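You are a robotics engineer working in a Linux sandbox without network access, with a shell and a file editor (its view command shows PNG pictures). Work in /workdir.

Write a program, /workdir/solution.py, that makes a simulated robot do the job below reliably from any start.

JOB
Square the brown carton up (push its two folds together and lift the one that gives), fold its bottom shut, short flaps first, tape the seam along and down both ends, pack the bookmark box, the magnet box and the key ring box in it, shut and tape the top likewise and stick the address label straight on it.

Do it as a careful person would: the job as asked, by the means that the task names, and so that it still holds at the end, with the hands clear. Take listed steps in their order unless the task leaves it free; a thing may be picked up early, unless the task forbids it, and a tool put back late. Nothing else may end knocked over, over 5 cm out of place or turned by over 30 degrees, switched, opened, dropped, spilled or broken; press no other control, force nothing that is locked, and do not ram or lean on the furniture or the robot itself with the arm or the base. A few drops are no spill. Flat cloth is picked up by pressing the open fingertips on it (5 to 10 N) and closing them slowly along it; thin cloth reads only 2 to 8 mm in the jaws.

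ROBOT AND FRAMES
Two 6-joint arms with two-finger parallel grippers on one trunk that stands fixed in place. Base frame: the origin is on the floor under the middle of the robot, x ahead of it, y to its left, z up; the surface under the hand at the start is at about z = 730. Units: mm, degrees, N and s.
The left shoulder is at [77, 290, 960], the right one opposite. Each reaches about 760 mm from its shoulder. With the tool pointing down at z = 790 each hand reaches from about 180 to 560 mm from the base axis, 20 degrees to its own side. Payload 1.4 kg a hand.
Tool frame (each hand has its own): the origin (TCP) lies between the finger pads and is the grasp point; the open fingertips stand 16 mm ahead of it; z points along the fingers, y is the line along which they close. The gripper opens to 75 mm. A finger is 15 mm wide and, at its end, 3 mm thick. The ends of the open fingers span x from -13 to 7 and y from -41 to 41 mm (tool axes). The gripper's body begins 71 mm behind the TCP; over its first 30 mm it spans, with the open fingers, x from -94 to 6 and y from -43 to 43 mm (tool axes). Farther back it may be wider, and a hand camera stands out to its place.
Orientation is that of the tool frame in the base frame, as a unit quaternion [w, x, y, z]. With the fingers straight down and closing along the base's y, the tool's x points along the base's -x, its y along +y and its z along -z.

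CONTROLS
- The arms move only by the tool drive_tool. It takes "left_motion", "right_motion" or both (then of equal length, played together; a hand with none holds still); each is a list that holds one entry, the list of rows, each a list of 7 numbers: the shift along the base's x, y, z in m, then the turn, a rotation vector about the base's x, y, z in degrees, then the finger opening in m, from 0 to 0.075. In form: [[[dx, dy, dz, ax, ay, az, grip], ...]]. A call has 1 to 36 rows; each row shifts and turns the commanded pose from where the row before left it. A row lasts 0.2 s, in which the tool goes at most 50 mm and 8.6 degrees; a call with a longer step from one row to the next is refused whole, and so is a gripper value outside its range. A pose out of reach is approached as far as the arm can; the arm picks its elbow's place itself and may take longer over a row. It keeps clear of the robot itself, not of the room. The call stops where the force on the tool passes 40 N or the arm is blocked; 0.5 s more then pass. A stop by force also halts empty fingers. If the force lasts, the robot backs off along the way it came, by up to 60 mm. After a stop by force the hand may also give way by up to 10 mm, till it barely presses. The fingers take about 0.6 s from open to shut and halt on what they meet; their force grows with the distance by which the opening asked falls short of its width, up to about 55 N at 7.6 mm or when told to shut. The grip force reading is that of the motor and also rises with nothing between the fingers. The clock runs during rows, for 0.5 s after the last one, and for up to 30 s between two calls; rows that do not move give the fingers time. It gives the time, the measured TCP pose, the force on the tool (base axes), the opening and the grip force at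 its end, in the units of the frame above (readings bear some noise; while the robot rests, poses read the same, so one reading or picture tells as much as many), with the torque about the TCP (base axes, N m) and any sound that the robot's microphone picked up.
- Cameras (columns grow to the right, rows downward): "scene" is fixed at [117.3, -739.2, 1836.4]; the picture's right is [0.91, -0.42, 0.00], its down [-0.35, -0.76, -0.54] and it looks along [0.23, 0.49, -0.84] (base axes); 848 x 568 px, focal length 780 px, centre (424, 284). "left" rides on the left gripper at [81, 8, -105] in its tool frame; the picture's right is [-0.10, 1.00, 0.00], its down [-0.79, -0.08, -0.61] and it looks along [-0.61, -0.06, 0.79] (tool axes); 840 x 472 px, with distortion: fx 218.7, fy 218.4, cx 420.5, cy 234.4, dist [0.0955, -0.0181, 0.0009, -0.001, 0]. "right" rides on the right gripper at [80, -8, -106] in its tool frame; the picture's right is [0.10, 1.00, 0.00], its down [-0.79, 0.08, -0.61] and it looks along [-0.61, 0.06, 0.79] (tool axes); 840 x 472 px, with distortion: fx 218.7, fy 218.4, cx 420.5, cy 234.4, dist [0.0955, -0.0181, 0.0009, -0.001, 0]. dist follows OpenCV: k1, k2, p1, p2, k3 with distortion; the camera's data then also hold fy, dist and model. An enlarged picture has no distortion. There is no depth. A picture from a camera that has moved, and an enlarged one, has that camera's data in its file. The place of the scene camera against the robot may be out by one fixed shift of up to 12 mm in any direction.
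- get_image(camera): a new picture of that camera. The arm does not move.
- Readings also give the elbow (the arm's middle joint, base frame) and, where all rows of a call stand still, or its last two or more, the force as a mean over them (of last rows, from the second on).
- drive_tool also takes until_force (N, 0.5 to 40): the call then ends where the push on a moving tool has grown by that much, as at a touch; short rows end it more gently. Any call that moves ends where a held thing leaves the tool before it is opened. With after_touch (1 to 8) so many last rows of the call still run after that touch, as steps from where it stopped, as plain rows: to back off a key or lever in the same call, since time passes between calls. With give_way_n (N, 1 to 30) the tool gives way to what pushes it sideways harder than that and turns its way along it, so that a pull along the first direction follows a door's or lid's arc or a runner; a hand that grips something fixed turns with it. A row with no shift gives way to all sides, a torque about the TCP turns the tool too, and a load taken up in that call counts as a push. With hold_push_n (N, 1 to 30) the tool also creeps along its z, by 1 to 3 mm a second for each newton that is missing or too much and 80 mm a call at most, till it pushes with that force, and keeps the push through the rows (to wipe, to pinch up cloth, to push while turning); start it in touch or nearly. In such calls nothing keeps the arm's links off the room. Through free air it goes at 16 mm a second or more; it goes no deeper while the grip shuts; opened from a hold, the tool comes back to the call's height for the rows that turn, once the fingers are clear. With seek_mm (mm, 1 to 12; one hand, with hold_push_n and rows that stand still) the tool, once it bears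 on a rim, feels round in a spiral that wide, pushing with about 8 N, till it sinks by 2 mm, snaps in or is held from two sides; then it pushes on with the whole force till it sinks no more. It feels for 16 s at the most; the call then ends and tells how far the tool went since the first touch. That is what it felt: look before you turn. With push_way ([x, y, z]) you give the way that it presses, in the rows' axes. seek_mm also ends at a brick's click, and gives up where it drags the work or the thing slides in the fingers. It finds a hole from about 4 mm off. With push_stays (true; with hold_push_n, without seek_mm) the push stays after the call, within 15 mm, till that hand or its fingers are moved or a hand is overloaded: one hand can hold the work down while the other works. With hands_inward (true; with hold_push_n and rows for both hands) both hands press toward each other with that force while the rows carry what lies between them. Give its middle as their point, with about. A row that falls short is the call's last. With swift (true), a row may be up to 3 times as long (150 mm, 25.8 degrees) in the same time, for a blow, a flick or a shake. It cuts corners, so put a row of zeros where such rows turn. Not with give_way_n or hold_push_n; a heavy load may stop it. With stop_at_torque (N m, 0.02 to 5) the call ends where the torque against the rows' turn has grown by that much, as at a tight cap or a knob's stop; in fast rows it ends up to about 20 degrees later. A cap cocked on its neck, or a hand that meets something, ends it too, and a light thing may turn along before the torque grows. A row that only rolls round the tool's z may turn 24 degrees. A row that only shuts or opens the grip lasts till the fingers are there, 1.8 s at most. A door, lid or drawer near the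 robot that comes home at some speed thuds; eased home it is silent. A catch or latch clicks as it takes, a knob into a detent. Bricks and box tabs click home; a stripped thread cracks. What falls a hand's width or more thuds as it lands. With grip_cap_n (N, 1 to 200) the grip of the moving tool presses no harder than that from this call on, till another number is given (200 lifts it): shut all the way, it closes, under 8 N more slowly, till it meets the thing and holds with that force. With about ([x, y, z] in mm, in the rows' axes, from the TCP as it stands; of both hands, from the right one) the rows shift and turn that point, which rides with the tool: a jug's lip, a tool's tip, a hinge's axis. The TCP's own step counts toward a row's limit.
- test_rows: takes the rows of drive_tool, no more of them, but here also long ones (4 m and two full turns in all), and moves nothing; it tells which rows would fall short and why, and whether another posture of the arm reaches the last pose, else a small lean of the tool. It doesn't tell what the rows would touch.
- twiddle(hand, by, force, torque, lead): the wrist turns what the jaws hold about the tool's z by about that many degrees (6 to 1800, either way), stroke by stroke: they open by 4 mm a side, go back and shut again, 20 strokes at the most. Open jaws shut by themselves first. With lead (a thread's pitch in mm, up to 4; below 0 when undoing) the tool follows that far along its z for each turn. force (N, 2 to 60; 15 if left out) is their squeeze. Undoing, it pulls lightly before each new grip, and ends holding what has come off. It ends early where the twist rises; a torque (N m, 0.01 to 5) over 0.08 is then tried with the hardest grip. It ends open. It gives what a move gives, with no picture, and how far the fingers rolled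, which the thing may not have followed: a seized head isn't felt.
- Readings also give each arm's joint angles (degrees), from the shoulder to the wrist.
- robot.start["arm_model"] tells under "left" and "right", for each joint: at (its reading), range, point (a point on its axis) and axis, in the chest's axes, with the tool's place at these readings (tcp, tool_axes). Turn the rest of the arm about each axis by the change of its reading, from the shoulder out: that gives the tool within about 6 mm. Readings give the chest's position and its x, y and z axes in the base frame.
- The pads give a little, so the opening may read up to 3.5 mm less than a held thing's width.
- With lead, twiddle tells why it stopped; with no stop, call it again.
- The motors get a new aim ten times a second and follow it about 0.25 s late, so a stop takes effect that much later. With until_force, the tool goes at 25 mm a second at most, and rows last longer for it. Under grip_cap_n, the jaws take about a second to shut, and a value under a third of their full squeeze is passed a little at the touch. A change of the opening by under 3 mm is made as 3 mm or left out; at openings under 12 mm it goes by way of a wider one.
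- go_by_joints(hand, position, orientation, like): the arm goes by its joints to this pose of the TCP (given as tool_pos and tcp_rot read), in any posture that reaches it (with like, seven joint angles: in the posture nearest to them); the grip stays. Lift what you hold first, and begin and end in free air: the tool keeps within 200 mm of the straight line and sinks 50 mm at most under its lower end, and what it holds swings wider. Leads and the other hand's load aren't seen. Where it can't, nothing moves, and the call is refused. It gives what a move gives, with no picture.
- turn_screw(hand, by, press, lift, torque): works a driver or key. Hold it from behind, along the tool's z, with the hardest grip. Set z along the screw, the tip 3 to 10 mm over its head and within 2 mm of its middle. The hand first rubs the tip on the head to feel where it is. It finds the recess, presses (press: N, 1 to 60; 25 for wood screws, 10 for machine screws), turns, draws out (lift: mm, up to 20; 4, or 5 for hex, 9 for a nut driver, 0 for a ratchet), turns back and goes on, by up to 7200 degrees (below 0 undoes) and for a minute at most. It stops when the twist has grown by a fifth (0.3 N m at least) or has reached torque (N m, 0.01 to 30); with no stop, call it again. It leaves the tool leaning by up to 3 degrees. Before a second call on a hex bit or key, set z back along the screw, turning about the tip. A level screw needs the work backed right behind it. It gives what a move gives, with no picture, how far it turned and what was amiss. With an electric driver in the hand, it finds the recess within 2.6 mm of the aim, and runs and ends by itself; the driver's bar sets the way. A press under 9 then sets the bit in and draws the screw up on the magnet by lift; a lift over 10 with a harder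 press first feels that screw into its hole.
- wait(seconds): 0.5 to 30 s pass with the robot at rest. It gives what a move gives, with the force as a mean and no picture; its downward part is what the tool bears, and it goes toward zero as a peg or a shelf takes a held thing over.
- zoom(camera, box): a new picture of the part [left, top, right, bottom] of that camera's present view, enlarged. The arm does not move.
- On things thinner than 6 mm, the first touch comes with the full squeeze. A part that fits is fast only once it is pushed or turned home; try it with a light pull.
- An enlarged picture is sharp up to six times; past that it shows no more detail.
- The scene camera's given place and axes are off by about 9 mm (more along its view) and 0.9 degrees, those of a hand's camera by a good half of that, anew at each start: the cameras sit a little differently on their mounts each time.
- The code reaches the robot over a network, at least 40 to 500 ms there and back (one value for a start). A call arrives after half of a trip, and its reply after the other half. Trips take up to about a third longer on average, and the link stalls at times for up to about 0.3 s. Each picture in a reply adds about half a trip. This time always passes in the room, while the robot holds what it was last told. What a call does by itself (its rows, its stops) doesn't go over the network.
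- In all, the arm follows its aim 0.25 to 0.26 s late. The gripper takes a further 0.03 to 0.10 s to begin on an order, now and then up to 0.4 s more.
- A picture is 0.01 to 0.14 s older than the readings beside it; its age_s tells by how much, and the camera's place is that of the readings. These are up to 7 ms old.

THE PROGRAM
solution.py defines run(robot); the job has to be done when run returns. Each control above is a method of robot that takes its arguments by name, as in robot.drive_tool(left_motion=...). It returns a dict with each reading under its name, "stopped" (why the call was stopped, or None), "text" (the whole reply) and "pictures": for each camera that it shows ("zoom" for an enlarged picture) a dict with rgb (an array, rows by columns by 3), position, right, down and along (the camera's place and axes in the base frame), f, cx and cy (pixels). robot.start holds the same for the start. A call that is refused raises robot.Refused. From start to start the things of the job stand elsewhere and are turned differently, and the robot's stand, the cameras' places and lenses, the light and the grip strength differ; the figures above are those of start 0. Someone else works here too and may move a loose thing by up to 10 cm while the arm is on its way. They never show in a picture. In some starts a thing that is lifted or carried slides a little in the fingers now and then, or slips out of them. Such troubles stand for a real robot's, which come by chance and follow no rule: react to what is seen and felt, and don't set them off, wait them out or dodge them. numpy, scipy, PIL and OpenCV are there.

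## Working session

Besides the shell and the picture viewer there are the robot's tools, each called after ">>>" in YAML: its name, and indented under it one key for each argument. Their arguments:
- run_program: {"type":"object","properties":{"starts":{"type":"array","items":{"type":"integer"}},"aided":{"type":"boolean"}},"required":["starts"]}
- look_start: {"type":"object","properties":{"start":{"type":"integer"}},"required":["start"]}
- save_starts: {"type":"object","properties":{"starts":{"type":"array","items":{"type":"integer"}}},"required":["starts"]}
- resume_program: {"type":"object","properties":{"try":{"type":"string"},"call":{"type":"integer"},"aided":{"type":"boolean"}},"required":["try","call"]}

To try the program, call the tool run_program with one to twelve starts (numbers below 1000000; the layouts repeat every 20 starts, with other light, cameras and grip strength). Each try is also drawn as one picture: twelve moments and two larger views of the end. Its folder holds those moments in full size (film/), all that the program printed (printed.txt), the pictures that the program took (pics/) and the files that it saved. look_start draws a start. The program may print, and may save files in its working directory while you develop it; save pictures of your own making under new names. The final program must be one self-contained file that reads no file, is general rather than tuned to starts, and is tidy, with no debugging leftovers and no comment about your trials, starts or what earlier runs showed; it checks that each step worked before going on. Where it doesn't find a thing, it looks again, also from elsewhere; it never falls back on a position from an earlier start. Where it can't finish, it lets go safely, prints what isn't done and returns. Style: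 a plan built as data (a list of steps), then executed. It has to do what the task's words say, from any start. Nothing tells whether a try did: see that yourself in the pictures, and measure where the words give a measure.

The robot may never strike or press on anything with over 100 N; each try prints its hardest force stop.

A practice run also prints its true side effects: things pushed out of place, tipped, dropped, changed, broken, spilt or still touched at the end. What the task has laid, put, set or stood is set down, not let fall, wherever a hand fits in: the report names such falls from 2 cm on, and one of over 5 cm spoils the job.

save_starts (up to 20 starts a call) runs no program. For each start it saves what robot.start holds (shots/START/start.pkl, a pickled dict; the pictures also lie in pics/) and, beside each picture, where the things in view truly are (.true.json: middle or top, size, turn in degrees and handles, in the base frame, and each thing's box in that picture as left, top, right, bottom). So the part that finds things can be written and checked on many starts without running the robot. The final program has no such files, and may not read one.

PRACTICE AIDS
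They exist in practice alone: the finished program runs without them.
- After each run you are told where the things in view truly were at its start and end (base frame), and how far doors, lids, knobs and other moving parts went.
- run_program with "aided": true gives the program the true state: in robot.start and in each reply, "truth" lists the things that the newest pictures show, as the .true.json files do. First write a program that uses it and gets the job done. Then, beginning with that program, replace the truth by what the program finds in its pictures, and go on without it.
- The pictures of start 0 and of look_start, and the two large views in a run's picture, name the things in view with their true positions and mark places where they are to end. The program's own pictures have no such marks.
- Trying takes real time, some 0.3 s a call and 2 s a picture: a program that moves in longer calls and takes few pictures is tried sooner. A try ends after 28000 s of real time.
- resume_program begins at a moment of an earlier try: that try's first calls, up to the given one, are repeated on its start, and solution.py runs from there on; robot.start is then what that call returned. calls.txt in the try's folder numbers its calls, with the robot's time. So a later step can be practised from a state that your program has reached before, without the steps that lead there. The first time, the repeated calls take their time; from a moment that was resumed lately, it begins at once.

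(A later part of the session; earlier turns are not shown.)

View /workdir/w/a.png

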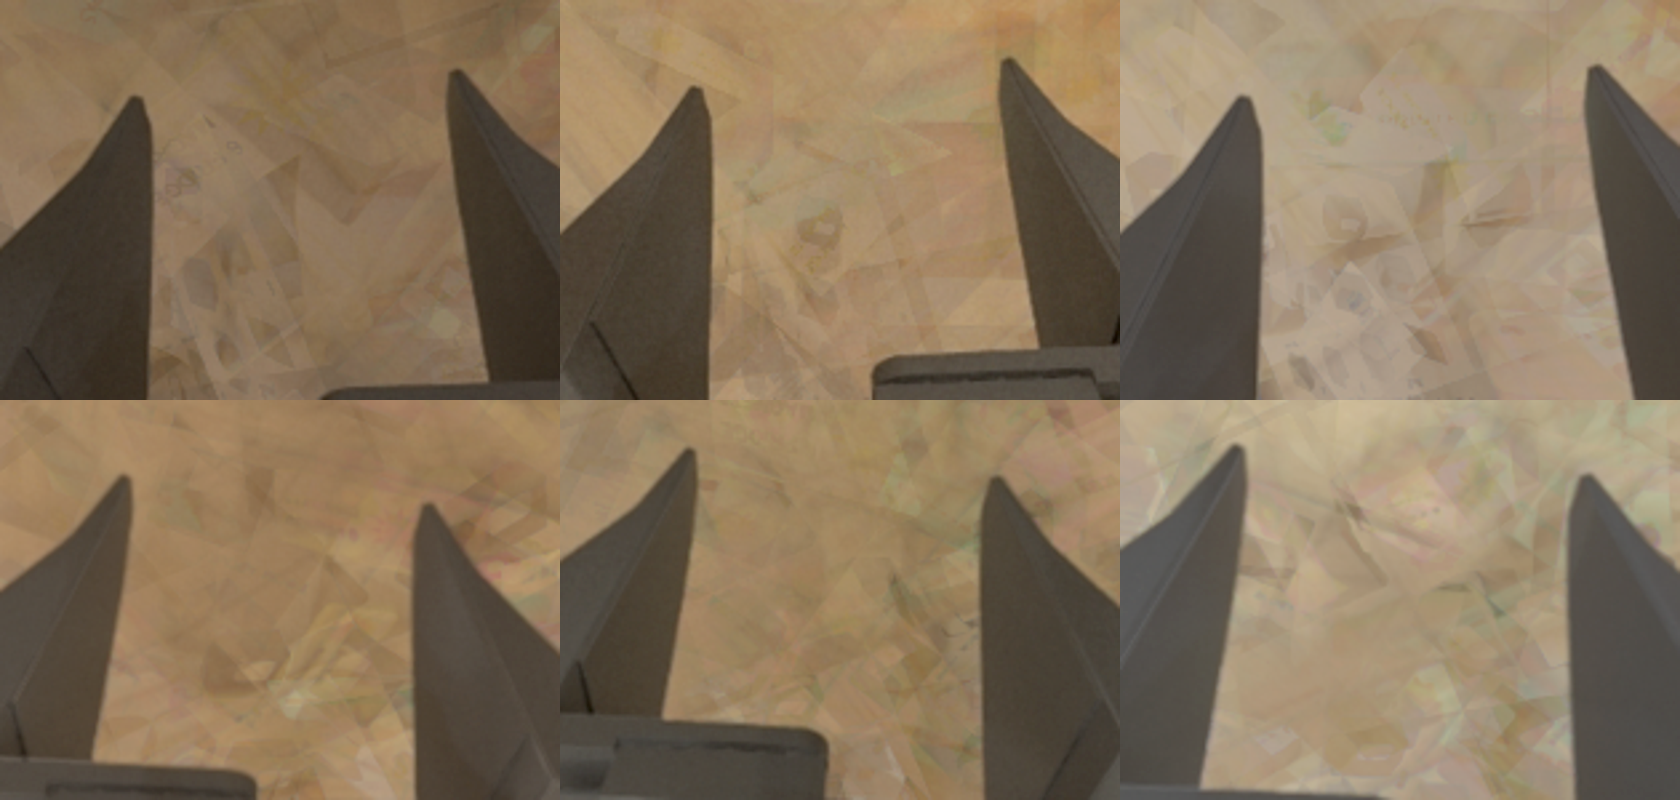

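```bash
mkdir -p /workdir/fin && cd /workdir/fin && cat > a_geometry.py <<'E'
"""Makes up a flat carton, packs three boxes in it, tapes it shut and labels it.

The arms first calibrate themselves from what their cameras see. After that every
place is a true place in the base frame (mm, degrees, N), found with the hand cameras.
"""
import math
from collections import namedtuple
from dataclasses import dataclass, field, replace

import cv2
import numpy as np
from scipy.optimize import least_squares
from scipy.spatial.transform import Rotation

LEFT, RIGHT = "left", "right"
HANDS = (LEFT, RIGHT)
SIDE = {LEFT: 1, RIGHT: -1}
OTHER = {LEFT: RIGHT, RIGHT: LEFT}
TABLE_Z = 730.0


class Trouble(Exception):
    """A step did not go as it should."""


# ---------------------------------------------------------------- geometry

def vec(*values):
    return np.array(values, float)


UP = vec(0, 0, 1)


def norm(v):
    return float(np.linalg.norm(v))


def unit(v):
    v = np.asarray(v, float)
    return v / np.linalg.norm(v, axis=-1, keepdims=True)


def cos_sin(angle):
    return math.cos(math.radians(angle)), math.sin(math.radians(angle))


def rx(angle):
    c, s = cos_sin(angle)
    return np.array([[1, 0, 0], [0, c, -s], [0, s, c]])


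def ry(angle):
    c, s = cos_sin(angle)
    return np.array([[c, 0, s], [0, 1, 0], [-s, 0, c]])


def rz(angle):
    c, s = cos_sin(angle)
    return np.array([[c, -s, 0], [s, c, 0], [0, 0, 1]])


def spin(turn):
    """The rotation matrix of a rotation vector."""
    return cv2.Rodrigues(np.radians(np.asarray(turn, float)))[0]


def turn_of(rotation):
    """The rotation vector of a rotation matrix."""
    return np.degrees(Rotation.from_matrix(rotation).as_rotvec())


def heading(v):
    return math.degrees(math.atan2(v[1], v[0]))


def wrap(angle, about=0.0, period=360.0):
    """The equivalent angle that lies nearest to `about`."""
    return about + (angle - about + period / 2) % period - period / 2


def axes(z, x):
    """The frame with this z whose x is nearest to the one given."""
    z = unit(z)
    x = unit(x - z * np.dot(x, z))
    return np.column_stack([x, np.cross(z, x), z])


def leaning(toward, tilt=0.0, roll=0.0):
    """Fingers down, their tips leaning toward a heading; at roll 0 the camera trails."""
    return rz(toward) @ ry(180 - tilt) @ rz(roll)


def sideways(toward, dip, camera_side):
    """Fingers along a heading and dipping, one above the other; +1 has the camera on their left."""
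    return leaning(toward, 90 - dip, 90 * camera_side)


def at_height(point, z):
    return vec(point[0], point[1], z)


Block = namedtuple("Block", "centre rotation half")


def block(centre, rotation, half):
    return Block(np.asarray(centre, float), np.asarray(rotation, float), np.asarray(half, float))


def gaps(points, solid):
    """Signed distances of points from a block."""
    d = np.abs((points - solid.centre) @ solid.rotation) - solid.half
    return np.linalg.norm(np.maximum(d, 0), axis=-1) + np.minimum(d.max(-1), 0)


# ---------------------------------------------------------------- kinematics

SHOULDER = {LEFT: vec(60, 300, 960), RIGHT: vec(60, -300, 960)}
LIMITS = np.array([[-148, 173], [-88, 118], [2, 175], [-88, 88], [2, 178], [-118, 118]], float)
STIFFNESS = vec(300, 300, 280, 17, 15, 12)  # N m per radian, of the motors
TIP = vec(3, 0, 16)  # the end of the shut fingers, in the tool frame
Chain = namedtuple("Chain", "axes points frames tcp rotation")


def chain(hand, q):
    """Joint axes, points on them, link frames and the tool's pose."""
    s = -SIDE[hand]
    f1 = rz(s * q[0])
    f2 = f1 @ ry(q[1])
    f3 = f2 @ ry(q[2] - 90)
    f4 = f3 @ ry(q[3])
    f5 = f4 @ rz(s * (90 - q[4]))
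    f6 = f5 @ rx(s * q[5])
    p2 = SHOULDER[hand] + 20 * f1[:, 0]
    p3 = p2 + 264 * f2[:, 2]
    p4 = p3 + 245 * f3[:, 0] + 60 * f3[:, 2]
    p5 = p4 + 74 * f4[:, 0]
    rotation = f6[:, ::-1] * [-1, 1, 1]
    return Chain(np.array([s * UP, f1[:, 1], f1[:, 1], f1[:, 1], -s * f4[:, 2], s * f5[:, 0]]),
                 np.array([SHOULDER[hand], p2, p3, p4, p5, p5]), (f1, f2, f3, f4, f5),
                 p5 + rotation @ (44, 0, 166.3), rotation)


def forward(hand, q):
    return chain(hand, q)[3:]


def inverse(hand, tcp, rotation):
    """Joint angles for a pose (None out of reach) and their least margin to a limit."""
    s = -SIDE[hand]
    wrist = tcp - rotation @ (44, 0, 166.3) - SHOULDER[hand]
    swing = heading(wrist)
    wrist, z = rz(-swing) @ wrist, rz(-swing) @ rotation[:, 2]
    pitch = math.degrees(math.atan2(-z[2], z[0]))
    yaw = math.degrees(math.asin(min(1.0, max(-1.0, z[1]))))
    c, si = cos_sin(pitch)
    out, high = wrist[0] - 20 - 74 * c, wrist[2] + 74 * si
    upper, fore, span = 264, math.hypot(245, 60), math.hypot(out, high)
    c = (span ** 2 - upper ** 2 - fore ** 2) / (2 * upper * fore)
    if abs(c) > 1:
        return None, -10 - abs(span - upper - fore) / 3
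    bend = math.acos(c)
    q2 = math.degrees(math.atan2(out, high) - math.atan2(fore * math.sin(bend), upper + fore * c))
    q3 = math.degrees(bend + math.atan2(60, 245))
    rest = (rz(swing) @ ry(pitch) @ rz(yaw)).T @ rotation[:, 1]
    q = vec(s * swing, q2, q3, wrap(pitch - q2 - q3 + 90), 90 - s * yaw, s * heading(rest[1:]))
    return q, min((q - LIMITS[:, 0]).min(), (LIMITS[:, 1] - q).min(), math.degrees(bend))


def joint_torques(links, point, force, joints=6):
    """What a force at a point of the arm does to the joints before it (N m)."""
    torque = (links.axes * np.cross((point - links.points) / 1000, force)).sum(1)
    torque[joints:] = 0
    return torque


def weight_torques(hand, q):
    links = chain(hand, q)
    p = links.points
    parts = ((13, (p[1] + p[2]) / 2, 2), (9, (p[2] + p[3]) / 2, 3), (4.5, (p[3] + p[4]) / 2, 4),
             (4, p[4], 5), (7, links.tcp + links.rotation @ (-36, 0, -95), 6))
    return sum(joint_torques(links, point, -weight * UP, joints) for weight, point, joints in parts)


@dataclass
class ArmModel:
    """How an arm and its camera truly lie, against what is read."""
    hand: str
    mount_at: np.ndarray
    mount_axes: np.ndarray
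    offsets: np.ndarray = field(default_factory=lambda: np.zeros(6))
    flex: np.ndarray = field(default_factory=lambda: vec(0, 0.04, 0.03, 0.3, 0.3, 0.1))

    def error(self, q):
        return self.offsets + self.flex * weight_torques(self.hand, q)

    def camera(self, q_read):
        tcp, rotation = forward(self.hand, q_read + self.error(q_read))
        return tcp + rotation @ self.mount_at, rotation @ self.mount_axes
E
cat > ../dev/g16.py <<'E'
import sys; sys.path.insert(0,'/workdir/fin')
from a_geometry import *
import kin
rng=np.random.default_rng(0)
for h in HANDS:
    q=rng.uniform(LIMITS[:,0],LIMITS[:,1])*[.3,.5,1,1,1,1]; p,R=forward(h,q); p2,R2=kin.fk(h,q); print(abs(p-p2).max(),abs(R-R2).max(),inverse(h,p,R)[0]-q)
from hdr import tool,slack,box,hull,gap_to,PLATE,Ry
exec(open('c10.py').read().split('def legged')[0],kin.__dict__); kin.V=vec
print(abs(tool(20,30,40)-leaning(20,30,40)).max(),abs(kin.side_tool(20,30,1)-sideways(20,30,1)).max())
MA={LEFT:vec(79.5,7.9,-106.1),RIGHT:vec(78.4,-7.3,-106)}
MR={h:axes(vec(-.61,-.06*SIDE[h],.79),vec(-.1*SIDE[h],1,0)) for h in HANDS}
def leafpts(x): return np.array([[x+.5*t,y,730+.866*t] for t in np.linspace(20,280,6) for y in np.linspace(-430,-10,9)])
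def seen(h,p,R,P):
    d=(P-p-R@MA[h])@(R@MR[h]); z=np.maximum(d[:,2],1); x,y=d[:,0]/z,d[:,1]/z; k=1+.06*np.minimum(x*x+y*y,3); u,v=218*x*k,218*y*k+234
    return (abs(u)<400)&(v>10)&(v<460)&~((v>185)&(abs(u)<np.minimum(100+(v-185)*1.1,250)))&(np.hypot(x,y)<1.8)
obs=[box([500,0,760],np.eye(3),[400,700,45]),box(vec(500,-200,730)+Ry(30)@[20,0,150],Ry(30),[20,280,150])]
def jac(h,q,tcp=False):
    def f(x):
        m=ArmModel(h,MA[h]*(not tcp)+x[12:15]*(not tcp),MR[h]@spin(x[15:18]*(not tcp)),x[:6],x[6:12]); P,M=m.camera(q)
        G=spin(x[21:24]); return G@(P-[600,-200,800])+x[18:21],G@M
    P,M=f(np.zeros(24)); o=[]
    for e in np.eye(24)*.01: a,b=f(e); o.append(np.r_[a-P,turn_of(b@M.T)]/.01)
    return np.array(o).T
def emb(h,J):
    o=np.zeros((6,42)); k=18*(h==RIGHT); o[:,k:k+18]=J[:,:18]; o[:,36:]=J[:,18:]; return o
C={h:[] for h in HANDS}; W=[]
for h in HANDS:
    k=SIDE[h]
    while len(C[h])<350:
        p=vec(rng.uniform(200,520),k*rng.uniform(-60,420),rng.uniform(860,1080)); az=heading(p-SHOULDER[h])
        R=leaning(az+rng.uniform(-100,100),rng.uniform(0,95),rng.uniform(-150,150)); q,m=inverse(h,p,R)
        if m<8: continue
        v=min(seen(h,p,R,leafpts(x)).mean() for x in(520,700))
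        if v<.5: continue
        Pn=hull(h,p,R,75,q)
        if min(gap_to(Pn,B) for B in[PLATE]+obs)<45 or (k*Pn[:,1]-Pn[:,3]).min()<-90: continue
        dist=norm(p-[650,-220,860])/330
        J=emb(h,jac(h,q))/np.array([.6*dist+.2]*3+[.14]*3)[:,None]; C[h].append((q,J.T@J,v))
    n=0
    while n<25:
        p=vec(rng.uniform(300,500),rng.uniform(-330,100),rng.uniform(740,950)); R=leaning(heading(p-SHOULDER[h])+rng.uniform(-70,70),rng.uniform(0,70),rng.uniform(-100,100)); q,m=inverse(h,p,R)
        if m>3: n+=1; W.append(emb(h,jac(h,q,True))[:3])
W=np.vstack(W); WW=W.T@W/len(W)
P0=np.diag(1/np.r_[np.tile(np.r_[2,1,1,2.5,2.5,2.5,.01,.03,.08,.2,.4,.3,1,.7,2.5,.4,.4,.4],2),[100]*6]**2)
for N in(7,9,12):
    S={h:list(rng.choice(350,N,replace=False)) for h in HANDS}
    for it in range(3):
        for h in HANDS:
            for i in range(N):
                A=P0+sum(C[g][j][1] for g in HANDS for ii,j in enumerate(S[g]) if (g,ii)!=(h,i))
                sc=[np.trace(np.linalg.solve(A+c[1],WW)) if j not in S[h][:i]+S[h][i+1:] else 1e9 for j,c in enumerate(C[h])]; S[h][i]=int(np.argmin(sc))
    print(N,np.sqrt(min(sc)))
    if N==9:
        for h in HANDS:
            for j in S[h]: print(h,np.round(C[h][j][0]).astype(int).tolist(),forward(h,C[h][j][0])[0],round(C[h][j][2],2))
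E
cd ../dev; time python3 g16.py
```

```text
0.0 0.0 [-180.    18.5   29.1  136.9 -110.3 -180. ]
1.1368683772161603e-13 0.0 [-0.  0. -0.  0.  0.  0.]
0.0 1.6653345369377348e-16
7 0.5104989224933248
9 0.44994983530022237
left [43, 43, 50, 55, 123, 38] [501.7 -15.9 992.1] 0.56
left [29, 35, 70, 34, 52, -52] [504.1 -35.1 978.6] 0.67
left [19, 31, 102, -16, 20, -9] [461.6  -3.6 960.8] 0.69
left [50, 19, 155, -75, 110, 84] [351.8 -20.4 931.2] 0.56
left [39, 35, 62, 70, 82, -76] [436.4  20.9 969. ] 0.54
left [-57, 13, 134, 72, 27, 3] [257.9 333.  958.4] 0.5
left [20, 39, 60, 75, 67, 58] [439.1  57.5 973.2] 0.57
left [94, 1, 152, -72, 158, -85] [ 210.9    4.  1043.2] 0.67
left [15, -73, 146, 35, 65, 62] [ 202.7  152.1 1080. ] 0.87
right [36, 42, 71, 76, 156, 94] [ 476.2 -159.9  933.7] 0.52
right [-35, 14, 153, -53, 30, 42] [ 398.5 -343.5  905.7] 0.57
right [-21, 35, 83, 66, 47, 43] [ 453.9 -303.   939.8] 0.5
right [36, 39, 75, 78, 122, -21] [ 400.7 -175.4  928.7] 0.5
right [-18, 7, 115, 14, 38, -100] [ 514.2 -337.   996.9] 0.52
right [32, 4, 155, -73, 121, 33] [ 446.  -134.4 1000.6] 0.5
right [57, 6, 151, -42, 158, -110] [ 363.  -145.1  994.9] 0.57
right [37, 48, 45, 58, 111, 38] [518.7   3.6 958.6] 0.52
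right [32, -54, 165, -9, 123, 44] [ 327.8 -211.5 1005.7] 0.65
12 0.3958033871334889
real	0m10.425s
user	0m10.210s
sys	0m0.144s
```

```bash
cd /workdir; ls; ls dev fin; wc -l dev/*.py fin/*; cat fin/a_geometry.py
```

```text
__pycache__
dev
fin
pics
runs
shots
solution.py
start0
w
dev:
L
Z
a1.py
a2.py
a3.py
an.py
ba.py
ba2.py
ba3.py
ba4.py
c1.py
c10.py
c11.py
c2.py
c3.py
c4.py
c5.py
c6.py
c7.py
c8.py
c9.py
cam.py
dry
g1.py
g10.py
g11.py
g12.py
g13.py
g14.py
g15.py
g16.py
g2.py
g3.py
g4.py
g5.py
g6.py
g7.py
g8.py
g9.py
hdr.py
kin.py
lay.py
lib.py
mk
mont.py
t1.py
t10.py
t11.py
t12.py
t13.py
t14.py
t15.py
t16.py
t17.py
t18.py
t19.py
t2.py
t20.py
t21.py
t22.py
t23.py
t24.py
t25.py
t26.py
t27.py
t28.py
t29.py
t3.py
t30.py
t31.py
t32.py
t33.py
t34.py
t4.py
t5.py
t6.py
t7.py
t8.py
t9.py
u.py

fin:
a_geometry.py
    14 dev/a1.py
    25 dev/a2.py
    16 dev/a3.py
     8 dev/an.py
    57 dev/ba.py
    37 dev/ba2.py
    42 dev/ba3.py
    11 dev/ba4.py
    16 dev/c1.py
    60 dev/c10.py
    29 dev/c11.py
    23 dev/c2.py
    71 dev/c3.py
    21 dev/c4.py
    34 dev/c5.py
    50 dev/c6.py
    40 dev/c7.py
    40 dev/c8.py
    29 dev/c9.py
    12 dev/cam.py
    16 dev/g1.py
    13 dev/g10.py
    15 dev/g11.py
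    19 dev/g12.py
    17 dev/g13.py
     7 dev/g14.py
    14 dev/g15.py
    55 dev/g16.py
    10 dev/g2.py
    17 dev/g3.py
     5 dev/g4.py
    12 dev/g5.py
    24 dev/g6.py
    20 dev/g7.py
    17 dev/g8.py
    26 dev/g9.py
     4 dev/hdr.py
    58 dev/kin.py
    32 dev/lay.py
   110 dev/lib.py
    21 dev/mont.py
    30 dev/t1.py
    18 dev/t10.py
     5 dev/t11.py
    15 dev/t12.py
    19 dev/t13.py
     8 dev/t14.py
    11 dev/t15.py
     4 dev/t16.py
     3 dev/t17.py
     4 dev/t18.py
    12 dev/t19.py
    16 dev/t2.py
     3 dev/t20.py
     5 dev/t21.py
     8 dev/t22.py
     4 dev/t23.py
    14 dev/t24.py
    11 dev/t25.py
     9 dev/t26.py
     3 dev/t27.py
    13 dev/t28.py
     5 dev/t29.py
    20 dev/t3.py
     4 dev/t30.py
    12 dev/t31.py
    10 dev/t32.py
    11 dev/t33.py
    18 dev/t34.py
    28 dev/t4.py
    12 dev/t5.py
    20 dev/t6.py
    29 dev/t7.py
    32 dev/t8.py
     4 dev/t9.py
    11 dev/u.py
   199 fin/a_geometry.py
  1777 total
"""Makes up a flat carton, packs three boxes in it, tapes it shut and labels it.

The arms first calibrate themselves from what their cameras see. After that every
place is a true place in the base frame (mm, degrees, N), found with the hand cameras.
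"""
import math
from collections import namedtuple
from dataclasses import dataclass, field, replace

import cv2
import numpy as np
from scipy.optimize import least_squares
from scipy.spatial.transform import Rotation

LEFT, RIGHT = "left", "right"
HANDS = (LEFT, RIGHT)
SIDE = {LEFT: 1, RIGHT: -1}
OTHER = {LEFT: RIGHT, RIGHT: LEFT}
TABLE_Z = 730.0


class Trouble(Exception):
    """A step did not go as it should."""


# ---------------------------------------------------------------- geometry

def vec(*values):
    return np.array(values, float)


UP = vec(0, 0, 1)


def norm(v):
    return float(np.linalg.norm(v))


def unit(v):
    v = np.asarray(v, float)
    return v / np.linalg.norm(v, axis=-1, keepdims=True)


def cos_sin(angle):
    return math.cos(math.radians(angle)), math.sin(math.radians(angle))


def rx(angle):
    c, s = cos_sin(angle)
    return np.array([[1, 0, 0], [0, c, -s], [0, s, c]])


def ry(angle):
    c, s = cos_sin(angle)
    return np.array([[c, 0, s], [0, 1, 0], [-s, 0, c]])


def rz(angle):
    c, s = cos_sin(angle)
    return np.array([[c, -s, 0], [s, c, 0], [0, 0, 1]])


def spin(turn):
    """The rotation matrix of a rotation vector."""
    return cv2.Rodrigues(np.radians(np.asarray(turn, float)))[0]


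def turn_of(rotation):
    """The rotation vector of a rotation matrix."""
    return np.degrees(Rotation.from_matrix(rotation).as_rotvec())


def heading(v):
    return math.degrees(math.atan2(v[1], v[0]))


def wrap(angle, about=0.0, period=360.0):
    """The equivalent angle that lies nearest to `about`."""
    return about + (angle - about + period / 2) % period - period / 2


def axes(z, x):
    """The frame with this z whose x is nearest to the one given."""
    z = unit(z)
    x = unit(x - z * np.dot(x, z))
    return np.column_stack([x, np.cross(z, x), z])


def leaning(toward, tilt=0.0, roll=0.0):
    """Fingers down, their tips leaning toward a heading; at roll 0 the camera trails."""
    return rz(toward) @ ry(180 - tilt) @ rz(roll)


def sideways(toward, dip, camera_side):
    """Fingers along a heading and dipping, one above the other; +1 has the camera on their left."""
    return leaning(toward, 90 - dip, 90 * camera_side)


def at_height(point, z):
    return vec(point[0], point[1], z)


Block = namedtuple("Block", "centre rotation half")


def block(centre, rotation, half):
    return Block(np.asarray(centre, float), np.asarray(rotation, float), np.asarray(half, float))


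def gaps(points, solid):
    """Signed distances of points from a block."""
    d = np.abs((points - solid.centre) @ solid.rotation) - solid.half
    return np.linalg.norm(np.maximum(d, 0), axis=-1) + np.minimum(d.max(-1), 0)


# ---------------------------------------------------------------- kinematics

SHOULDER = {LEFT: vec(60, 300, 960), RIGHT: vec(60, -300, 960)}
LIMITS = np.array([[-148, 173], [-88, 118], [2, 175], [-88, 88], [2, 178], [-118, 118]], float)
STIFFNESS = vec(300, 300, 280, 17, 15, 12)  # N m per radian, of the motors
TIP = vec(3, 0, 16)  # the end of the shut fingers, in the tool frame
Chain = namedtuple("Chain", "axes points frames tcp rotation")


def chain(hand, q):
    """Joint axes, points on them, link frames and the tool's pose."""
    s = -SIDE[hand]
    f1 = rz(s * q[0])
    f2 = f1 @ ry(q[1])
    f3 = f2 @ ry(q[2] - 90)
    f4 = f3 @ ry(q[3])
    f5 = f4 @ rz(s * (90 - q[4]))
    f6 = f5 @ rx(s * q[5])
    p2 = SHOULDER[hand] + 20 * f1[:, 0]
    p3 = p2 + 264 * f2[:, 2]
    p4 = p3 + 245 * f3[:, 0] + 60 * f3[:, 2]
    p5 = p4 + 74 * f4[:, 0]
    rotation = f6[:, ::-1] * [-1, 1, 1]
    return Chain(np.array([s * UP, f1[:, 1], f1[:, 1], f1[:, 1], -s * f4[:, 2], s * f5[:, 0]]),
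                 np.array([SHOULDER[hand], p2, p3, p4, p5, p5]), (f1, f2, f3, f4, f5),
                 p5 + rotation @ (44, 0, 166.3), rotation)


def forward(hand, q):
    return chain(hand, q)[3:]


def inverse(hand, tcp, rotation):
    """Joint angles for a pose (None out of reach) and their least margin to a limit."""
    s = -SIDE[hand]
    wrist = tcp - rotation @ (44, 0, 166.3) - SHOULDER[hand]
    swing = heading(wrist)
    wrist, z = rz(-swing) @ wrist, rz(-swing) @ rotation[:, 2]
    pitch = math.degrees(math.atan2(-z[2], z[0]))
    yaw = math.degrees(math.asin(min(1.0, max(-1.0, z[1]))))
    c, si = cos_sin(pitch)
    out, high = wrist[0] - 20 - 74 * c, wrist[2] + 74 * si
    upper, fore, span = 264, math.hypot(245, 60), math.hypot(out, high)
    c = (span ** 2 - upper ** 2 - fore ** 2) / (2 * upper * fore)
    if abs(c) > 1:
        return None, -10 - abs(span - upper - fore) / 3
    bend = math.acos(c)
    q2 = math.degrees(math.atan2(out, high) - math.atan2(fore * math.sin(bend), upper + fore * c))
    q3 = math.degrees(bend + math.atan2(60, 245))
    rest = (rz(swing) @ ry(pitch) @ rz(yaw)).T @ rotation[:, 1]
    q = vec(s * swing, q2, q3, wrap(pitch - q2 - q3 + 90), 90 - s * yaw, s * heading(rest[1:]))
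    return q, min((q - LIMITS[:, 0]).min(), (LIMITS[:, 1] - q).min(), math.degrees(bend))


def joint_torques(links, point, force, joints=6):
    """What a force at a point of the arm does to the joints before it (N m)."""
    torque = (links.axes * np.cross((point - links.points) / 1000, force)).sum(1)
    torque[joints:] = 0
    return torque


def weight_torques(hand, q):
    links = chain(hand, q)
    p = links.points
    parts = ((13, (p[1] + p[2]) / 2, 2), (9, (p[2] + p[3]) / 2, 3), (4.5, (p[3] + p[4]) / 2, 4),
             (4, p[4], 5), (7, links.tcp + links.rotation @ (-36, 0, -95), 6))
    return sum(joint_torques(links, point, -weight * UP, joints) for weight, point, joints in parts)


@dataclass
class ArmModel:
    """How an arm and its camera truly lie, against what is read."""
    hand: str
    mount_at: np.ndarray
    mount_axes: np.ndarray
    offsets: np.ndarray = field(default_factory=lambda: np.zeros(6))
    flex: np.ndarray = field(default_factory=lambda: vec(0, 0.04, 0.03, 0.3, 0.3, 0.1))

    def error(self, q):
        return self.offsets + self.flex * weight_torques(self.hand, q)

    def camera(self, q_read):
        tcp, rotation = forward(self.hand, q_read + self.error(q_read))
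        return tcp + rotation @ self.mount_at, rotation @ self.mount_axes
```

```bash
cd /workdir/dev; cat mk dry L Z; cat lib.py hdr.py
```

```text
#!/bin/bash
cd /workdir/dev; (sed '/^if __name__/,$d' kin.py; cat lib.py; cat "$@") > ../solution.py; python3 -m py_compile ../solution.py
#!/usr/bin/env python3
"""dry START | dry RUN INDEX : runs solution.py on a kinematic mock"""
import sys,os,traceback
sys.path.insert(0,'/workdir/dev')
from lay import *
from an import recs
class Mock:
    class Refused(Exception): pass
    def __init__(s,a):
        if len(a)==1: s.start=start(int(a[0])); T=truth(int(a[0]))
        else:
            R=recs(a[0]); k=int(a[1]); R=R[:k+1] if k!=-1 else R; s.start=dict(R[-1][0]); T={}
            for r,_ in R: T.update({t['name']:t for t in r.get('truth',[])})
            s.start['pictures']=start(7)['pictures']
        T.setdefault('teal tape gun',dict(name='teal tape gun',centre=[439,-498,759],yaw=3))
        s.start['truth']=[dict(t,name=n) for n,t in T.items()]; s.r=dict(s.start,text='',stopped=None)
    def drive_tool(s,**k):
        s.r=dict(s.r,stopped=None)
        for h in('left','right'):
            if h+'_motion' not in k: continue
            rows=k[h+'_motion'][0]; p=np.array(s.r[h+'_tool_pos']); R=quat2R(s.r[h+'_tcp_rot'])
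            if 'until_force' in k: rows=rows[:max(1,len(rows)//2)]; s.r['stopped']='touch'
            for w in rows:
                assert np.linalg.norm(w[:3])<.0501 and np.linalg.norm(w[3:6])<8.61
                p=p+np.array(w[:3])*1000; R=rv(w[3:6])@R; s.r[h+'_finger_gap']=w[6]*1000
            s.r[h+'_tool_pos']=p; s.r[h+'_tcp_rot']=R2quat(R)
        return s.r
    def go_by_joints(s,hand,position,orientation,**k):
        assert ik(hand,position,quat2R(orientation))[1]>0
        s.r=dict(s.r); s.r[hand+'_tool_pos']=position; s.r[hand+'_tcp_rot']=orientation; return s.r
    def wait(s,**k): return s.r
    def get_image(s,camera): return dict(pictures=s.start['pictures'])
    def zoom(s,camera,box): return dict(pictures=dict(zoom=s.start['pictures']['scene']))
m=Mock(sys.argv[1:]); os.makedirs('/tmp/dry',exist_ok=True); os.chdir('/tmp/dry')
g={'DRY':True}; exec(compile(open('/workdir/solution.py').read(),'solution.py','exec'),g)
try: g['run'](m); print('dry ok')
except Exception as e: print('DRY FAIL',repr(e)[:300],[f.lineno for f in traceback.extract_tb(e.__traceback__)])
#!/bin/bash
d=$(ls -td /workdir/runs/* | head -1); cat $(find $d -name log.txt) | sed 's/the force on the tool changed by as much.*/F/; s/\.0,/,/g; s/\.0]/]/g' | cut -c1-${1:-220}
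#!/usr/bin/env python3
"""Z [kind] [cols] [scale] [slice] [run]: montage of one kind of picture of the last run"""
import sys,glob,os
from PIL import Image,ImageDraw
a=sys.argv[1:]+[None]*5
run=sorted(glob.glob('/workdir/runs/*'),key=os.path.getmtime)[-1] if not a[4] else glob.glob(f'/workdir/runs/{a[4]}*')[0]
fs=sorted(f for k in (a[0] or 'zoom').split(',') for f in glob.glob(f'{run}/pics/*{k}.png')); cols=int(a[1] or 3); sc=float(a[2] or .5)
fs.sort(key=lambda f:int(os.path.basename(f).split('_')[0]))
if a[3]: fs=fs[slice(*[int(y) if y else None for y in a[3].split(':')])]
W=int(848*sc); Hh=max(int(Image.open(f).height*W/Image.open(f).width) for f in fs); Hh=min(Hh,int(568*sc))
im=Image.new('RGB',(W*cols,Hh*((len(fs)+cols-1)//cols)))
for i,f in enumerate(fs):
    b=Image.open(f).convert('RGB'); k=min(W/b.width,Hh/b.height); b=b.resize((int(b.width*k),int(b.height*k)),Image.LANCZOS).point(lambda v:255*(v/255)**.8)
    ImageDraw.Draw(b).text((3,3),os.path.basename(f),fill=(255,255,0)); im.paste(b,((i%cols)*W,(i//cols)*Hh))
im.save('/workdir/w/a.png'); print(run,len(fs),im.size)
import cv2, pickle
H=('left','right')
def rotvec(R): return np.degrees(Rot.from_matrix(R).as_rotvec())
def V(*a): return np.array(a,float)
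class Bot:
    def __init__(s,robot):
        s.rb=robot; s.r=robot.start
        if 'left_tool_pos' not in s.r: s.r=robot.wait(seconds=0.5)
        s.cmd={h:s.held(h) for h in H}
        s.g={h:(s.r[h+'_finger_gap'] if s.r[h+'_finger_force']<5 else 0) for h in H}
        s.truth={}; s.note(robot.start); s.n=0
    def note(s,r):
        for t in r.get('truth',[]): s.truth[t['name'].replace('brown carton ','')]=t
    def pose(s,h): return np.array(s.r[h+'_tool_pos']),quat2R(s.r[h+'_tcp_rot'])
    def force(s,h): return np.array(s.r[h+'_contact_force'])
    def held(s,h):
        q=np.array(s.r[h+'_joint angles'])[[0,1,3,4,5,6]]; J=jac(h,q); F=s.force(h); p,R=s.pose(h)
        if np.linalg.norm(F)<2.8: return p,R
        p0,R0=fk(h,q); p1,R1=fk(h,q-np.degrees((J[:3].T@F/1000+J[3:].T@s.r[h+'_torque'])/KJ)); return p+p1-p0,R1@R0.T@R
    def sync(s,h): s.cmd[h]=s.pose(h)
    def go(s,*steps,v=25,w=7,tag=None,lax=False,**kw):
        """each step: dict(left=(p,R,g), right=..., n=rows); None keeps"""
        hands=[h for h in H if any(h in st for st in steps)]
        cur={h:(s.cmd[h][0],s.cmd[h][1],s.g[h]) for h in hands}
        seq={h:[] for h in hands}
        for st in steps:
            tgt={}; n=st.get('n',1)
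            for h in hands:
                t=tuple(st.get(h,()))+(None,)*3
                tgt[h]=tuple(c if x is None else x for c,x in zip(cur[h],t[:3]))
                n=max(n,int(np.ceil(np.linalg.norm(tgt[h][0]-cur[h][0])/st.get('v',v)-1e-6)),int(np.ceil(np.linalg.norm(rotvec(tgt[h][1]@cur[h][1].T))/w-1e-6)))
            for h in hands:
                dr=rotvec(tgt[h][1]@cur[h][1].T)
                for i in range(1,n+1):
                    seq[h].append((cur[h][0]+(np.asarray(tgt[h][0])-cur[h][0])*i/n,rv(dr*i/n)@cur[h][1],tgt[h][2]))
                cur[h]=(np.asarray(tgt[h][0],float),tgt[h][1],tgt[h][2])
        N=len(seq[hands[0]])
        for h in hands:
            bad=[(i,ik(h,p,R)) for i,(p,R,g) in enumerate(seq[h]) if ik(h,p,R)[1]<-3]
            if bad: raise RuntimeError(f'unreachable {tag} {h} {len(bad)} {bad[-1]} {seq[h][bad[-1][0]][0]}')
        for a in range(0,N,36):
            args={}
            for h in hands:
                rows=[]; p0,R0=s.cmd[h]
                for p,R,g in seq[h][a:a+36]:
                    rows.append([*((p-p0)/1000).tolist(),*rotvec(R@R0.T).tolist(),float(np.clip(g,0,75))/1000]); p0,R0=p,R
                args[h+'_motion']=[rows]; s.cmd[h]=(p0,R0); s.g[h]=g
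            s.r=s.rb.drive_tool(**args,**kw); s.note(s.r); s.n+=1
            extra=[l for l in s.r['text'].split('\n') if not l.startswith(('left_','right_','time_s','chest','left joints','right joints','stops so far'))]
            if extra: print('  >>',tag,s.n,' | '.join(extra)[:260])
            pickle.dump(({k:v for k,v in s.r.items() if k not in('pictures',)},dict(s.cmd)),_rec); _rec.flush()
            if s.r['stopped'] or any('short' in l for l in extra):
                for h in hands: s.sync(h)
                if s.r['stopped'] and 'until_force' not in kw and not lax: s.show('STOP '+s.r['stopped']); s.look(); raise RuntimeError(s.r['stopped'])
                if s.r['stopped']: break
        if tag: s.show(tag,hands)
        return s.r['stopped']
    def joints(s,h,p,R,**kw):
        s.r=s.rb.go_by_joints(hand=h,position=list(map(float,p)),orientation=list(map(float,R2quat(R))),**kw); s.note(s.r); s.n+=1; s.sync(h)
    def show(s,tag,hands=H):
        print(f'#{s.n} {tag} t={s.r["time_s"]:.0f}',*[f'{h[0].upper()}{s.pose(h)[0]} F{s.force(h)} g{s.r[h+"_finger_gap"]:.0f}' for h in hands],s.angles())
    def angles(s):
        T=s.truth; o=''
        f=lambda n:(f'{T[n]["now"]:.0f}' if n in T else '?')
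        if 'inside' in T: o+=f'in{T["inside"]["top"]} y{T["inside"]["yaw"]:.0f} '
        o+='w'+f('left wall')
        for e in('bottom','top'): o+=' '+e[0]+':'+','.join(f(f'{a} {e} flap') for a in('left','right','front','back'))
        return o
    def look(s,cam='scene',box=None):
        r=s.rb.get_image(camera=cam) if box is None else s.rb.zoom(camera=cam,box=[int(b) for b in box]); s.note(r); s.n+=1
        return r['pictures'][cam if box is None else 'zoom']
    def zoom_at(s,p,size,cam='scene'):
        c=s.rb.start['pictures']['scene'] if 'scene' in s.rb.start['pictures'] else s.look()
        d=np.asarray(p)-c['position']; z=d@c['along']; u=c['cx']+c['f']*(d@c['right'])/z; v=c['cy']+c['f']*(d@c['down'])/z; r=min(c['f']*size/z/2,283)
        u=np.clip(u,1.49*r,848-1.49*r); v=np.clip(v,r,568-r)
        return s.look('scene',[u-1.49*r,v-r,u+1.49*r,v+r])
    def wait(s,t):
        s.r=s.rb.wait(seconds=t); s.note(s.r); s.n+=1
def tool(az,tilt=0,roll=0):
    """fingers down, leaning by tilt toward heading az; at roll 0 the camera is behind"""
    return Rz(az)@Ry(-tilt)@DOWN@Rz(roll)
import builtins
_log=open('log.txt','w')
def print(*a,**k): builtins.print(*a,**k,file=_log,flush=True)
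_rec=open('rec.pkl','wb')
KJ=np.array([300,300,280,17,15,12.])
def loaded(h,p,R,F,at=(3,0,16),*more):
    """the aim that leaves the hand at p,R while it pushes with F at the tool point `at`"""
    q=ik(h,p,R)[0]; J=jac(h,q); F=np.asarray(F,float)
    tau=J[:3].T@F/1000+J[3:].T@np.cross(R@np.asarray(at,float)/1000,F)
    for F,at in more: tau=tau+J[:3].T@F/1000+J[3:].T@np.cross(R@np.asarray(at,float)/1000,F)
    return fk(h,q+np.degrees(tau/KJ))
TIP=V(3,0,16)
def touch(b,h,d=30,f=4):
    b.go({h:(b.cmd[h][0]+[0,0,-d],)},v=4,until_force=f); return b.pose(h)[0][2]
def shift(b,h,d,**kw): return b.go({h:(b.cmd[h][0]+d,)},**kw)
DRY=globals().get('DRY',False)
def travel(b,tag=None,**goal):
    """straight in joint space"""
    Q={}
    for h,t in goal.items():
        q1,m=ik(h,t[0],t[1])
        if m<0: raise RuntimeError(f'unreachable goal {tag} {h} {t[0]} {q1}')
        q0,m=ik(h,*b.cmd[h]); q0=np.clip(q0,LIM[:,0]+.5,LIM[:,1]-.5); Q[h]=(q0,q1,t[2] if len(t)>2 else None)
    n=1
    while any(np.linalg.norm(A[0]-B[0])>45 or np.linalg.norm(rotvec(A[1]@B[1].T))>8.3 for h,(q0,q1,g) in Q.items() for i in range(n) for A,B in[(fk(h,q0+(q1-q0)*i/n),fk(h,q0+(q1-q0)*(i+1)/n))]): n+=1
    b.go(*[{h:(*fk(h,q0+(q1-q0)*i/n),g) for h,(q0,q1,g) in Q.items()} for i in range(1,n+1)],v=49,w=8.5,tag=tag)
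PARK={'left':(V(250,380,1040),tool(25,20)),'right':(V(170,-540,1020),tool(-65,20))}
def press(b,h,f,n=8,way=(0,0,-1)):
    b.go({h:(),'n':n},hold_push_n=f,push_way=list(map(float,way)),push_stays=True,tag='press',lax=True); b.sync(h)
from kin import *
import sys
exec(open('/workdir/dev/lib.py').read().replace("_log=open('log.txt','w')","_log=sys.stdout").replace("_rec=open('rec.pkl','wb')",""))
exec(open('/workdir/dev/c3.py').read())
```

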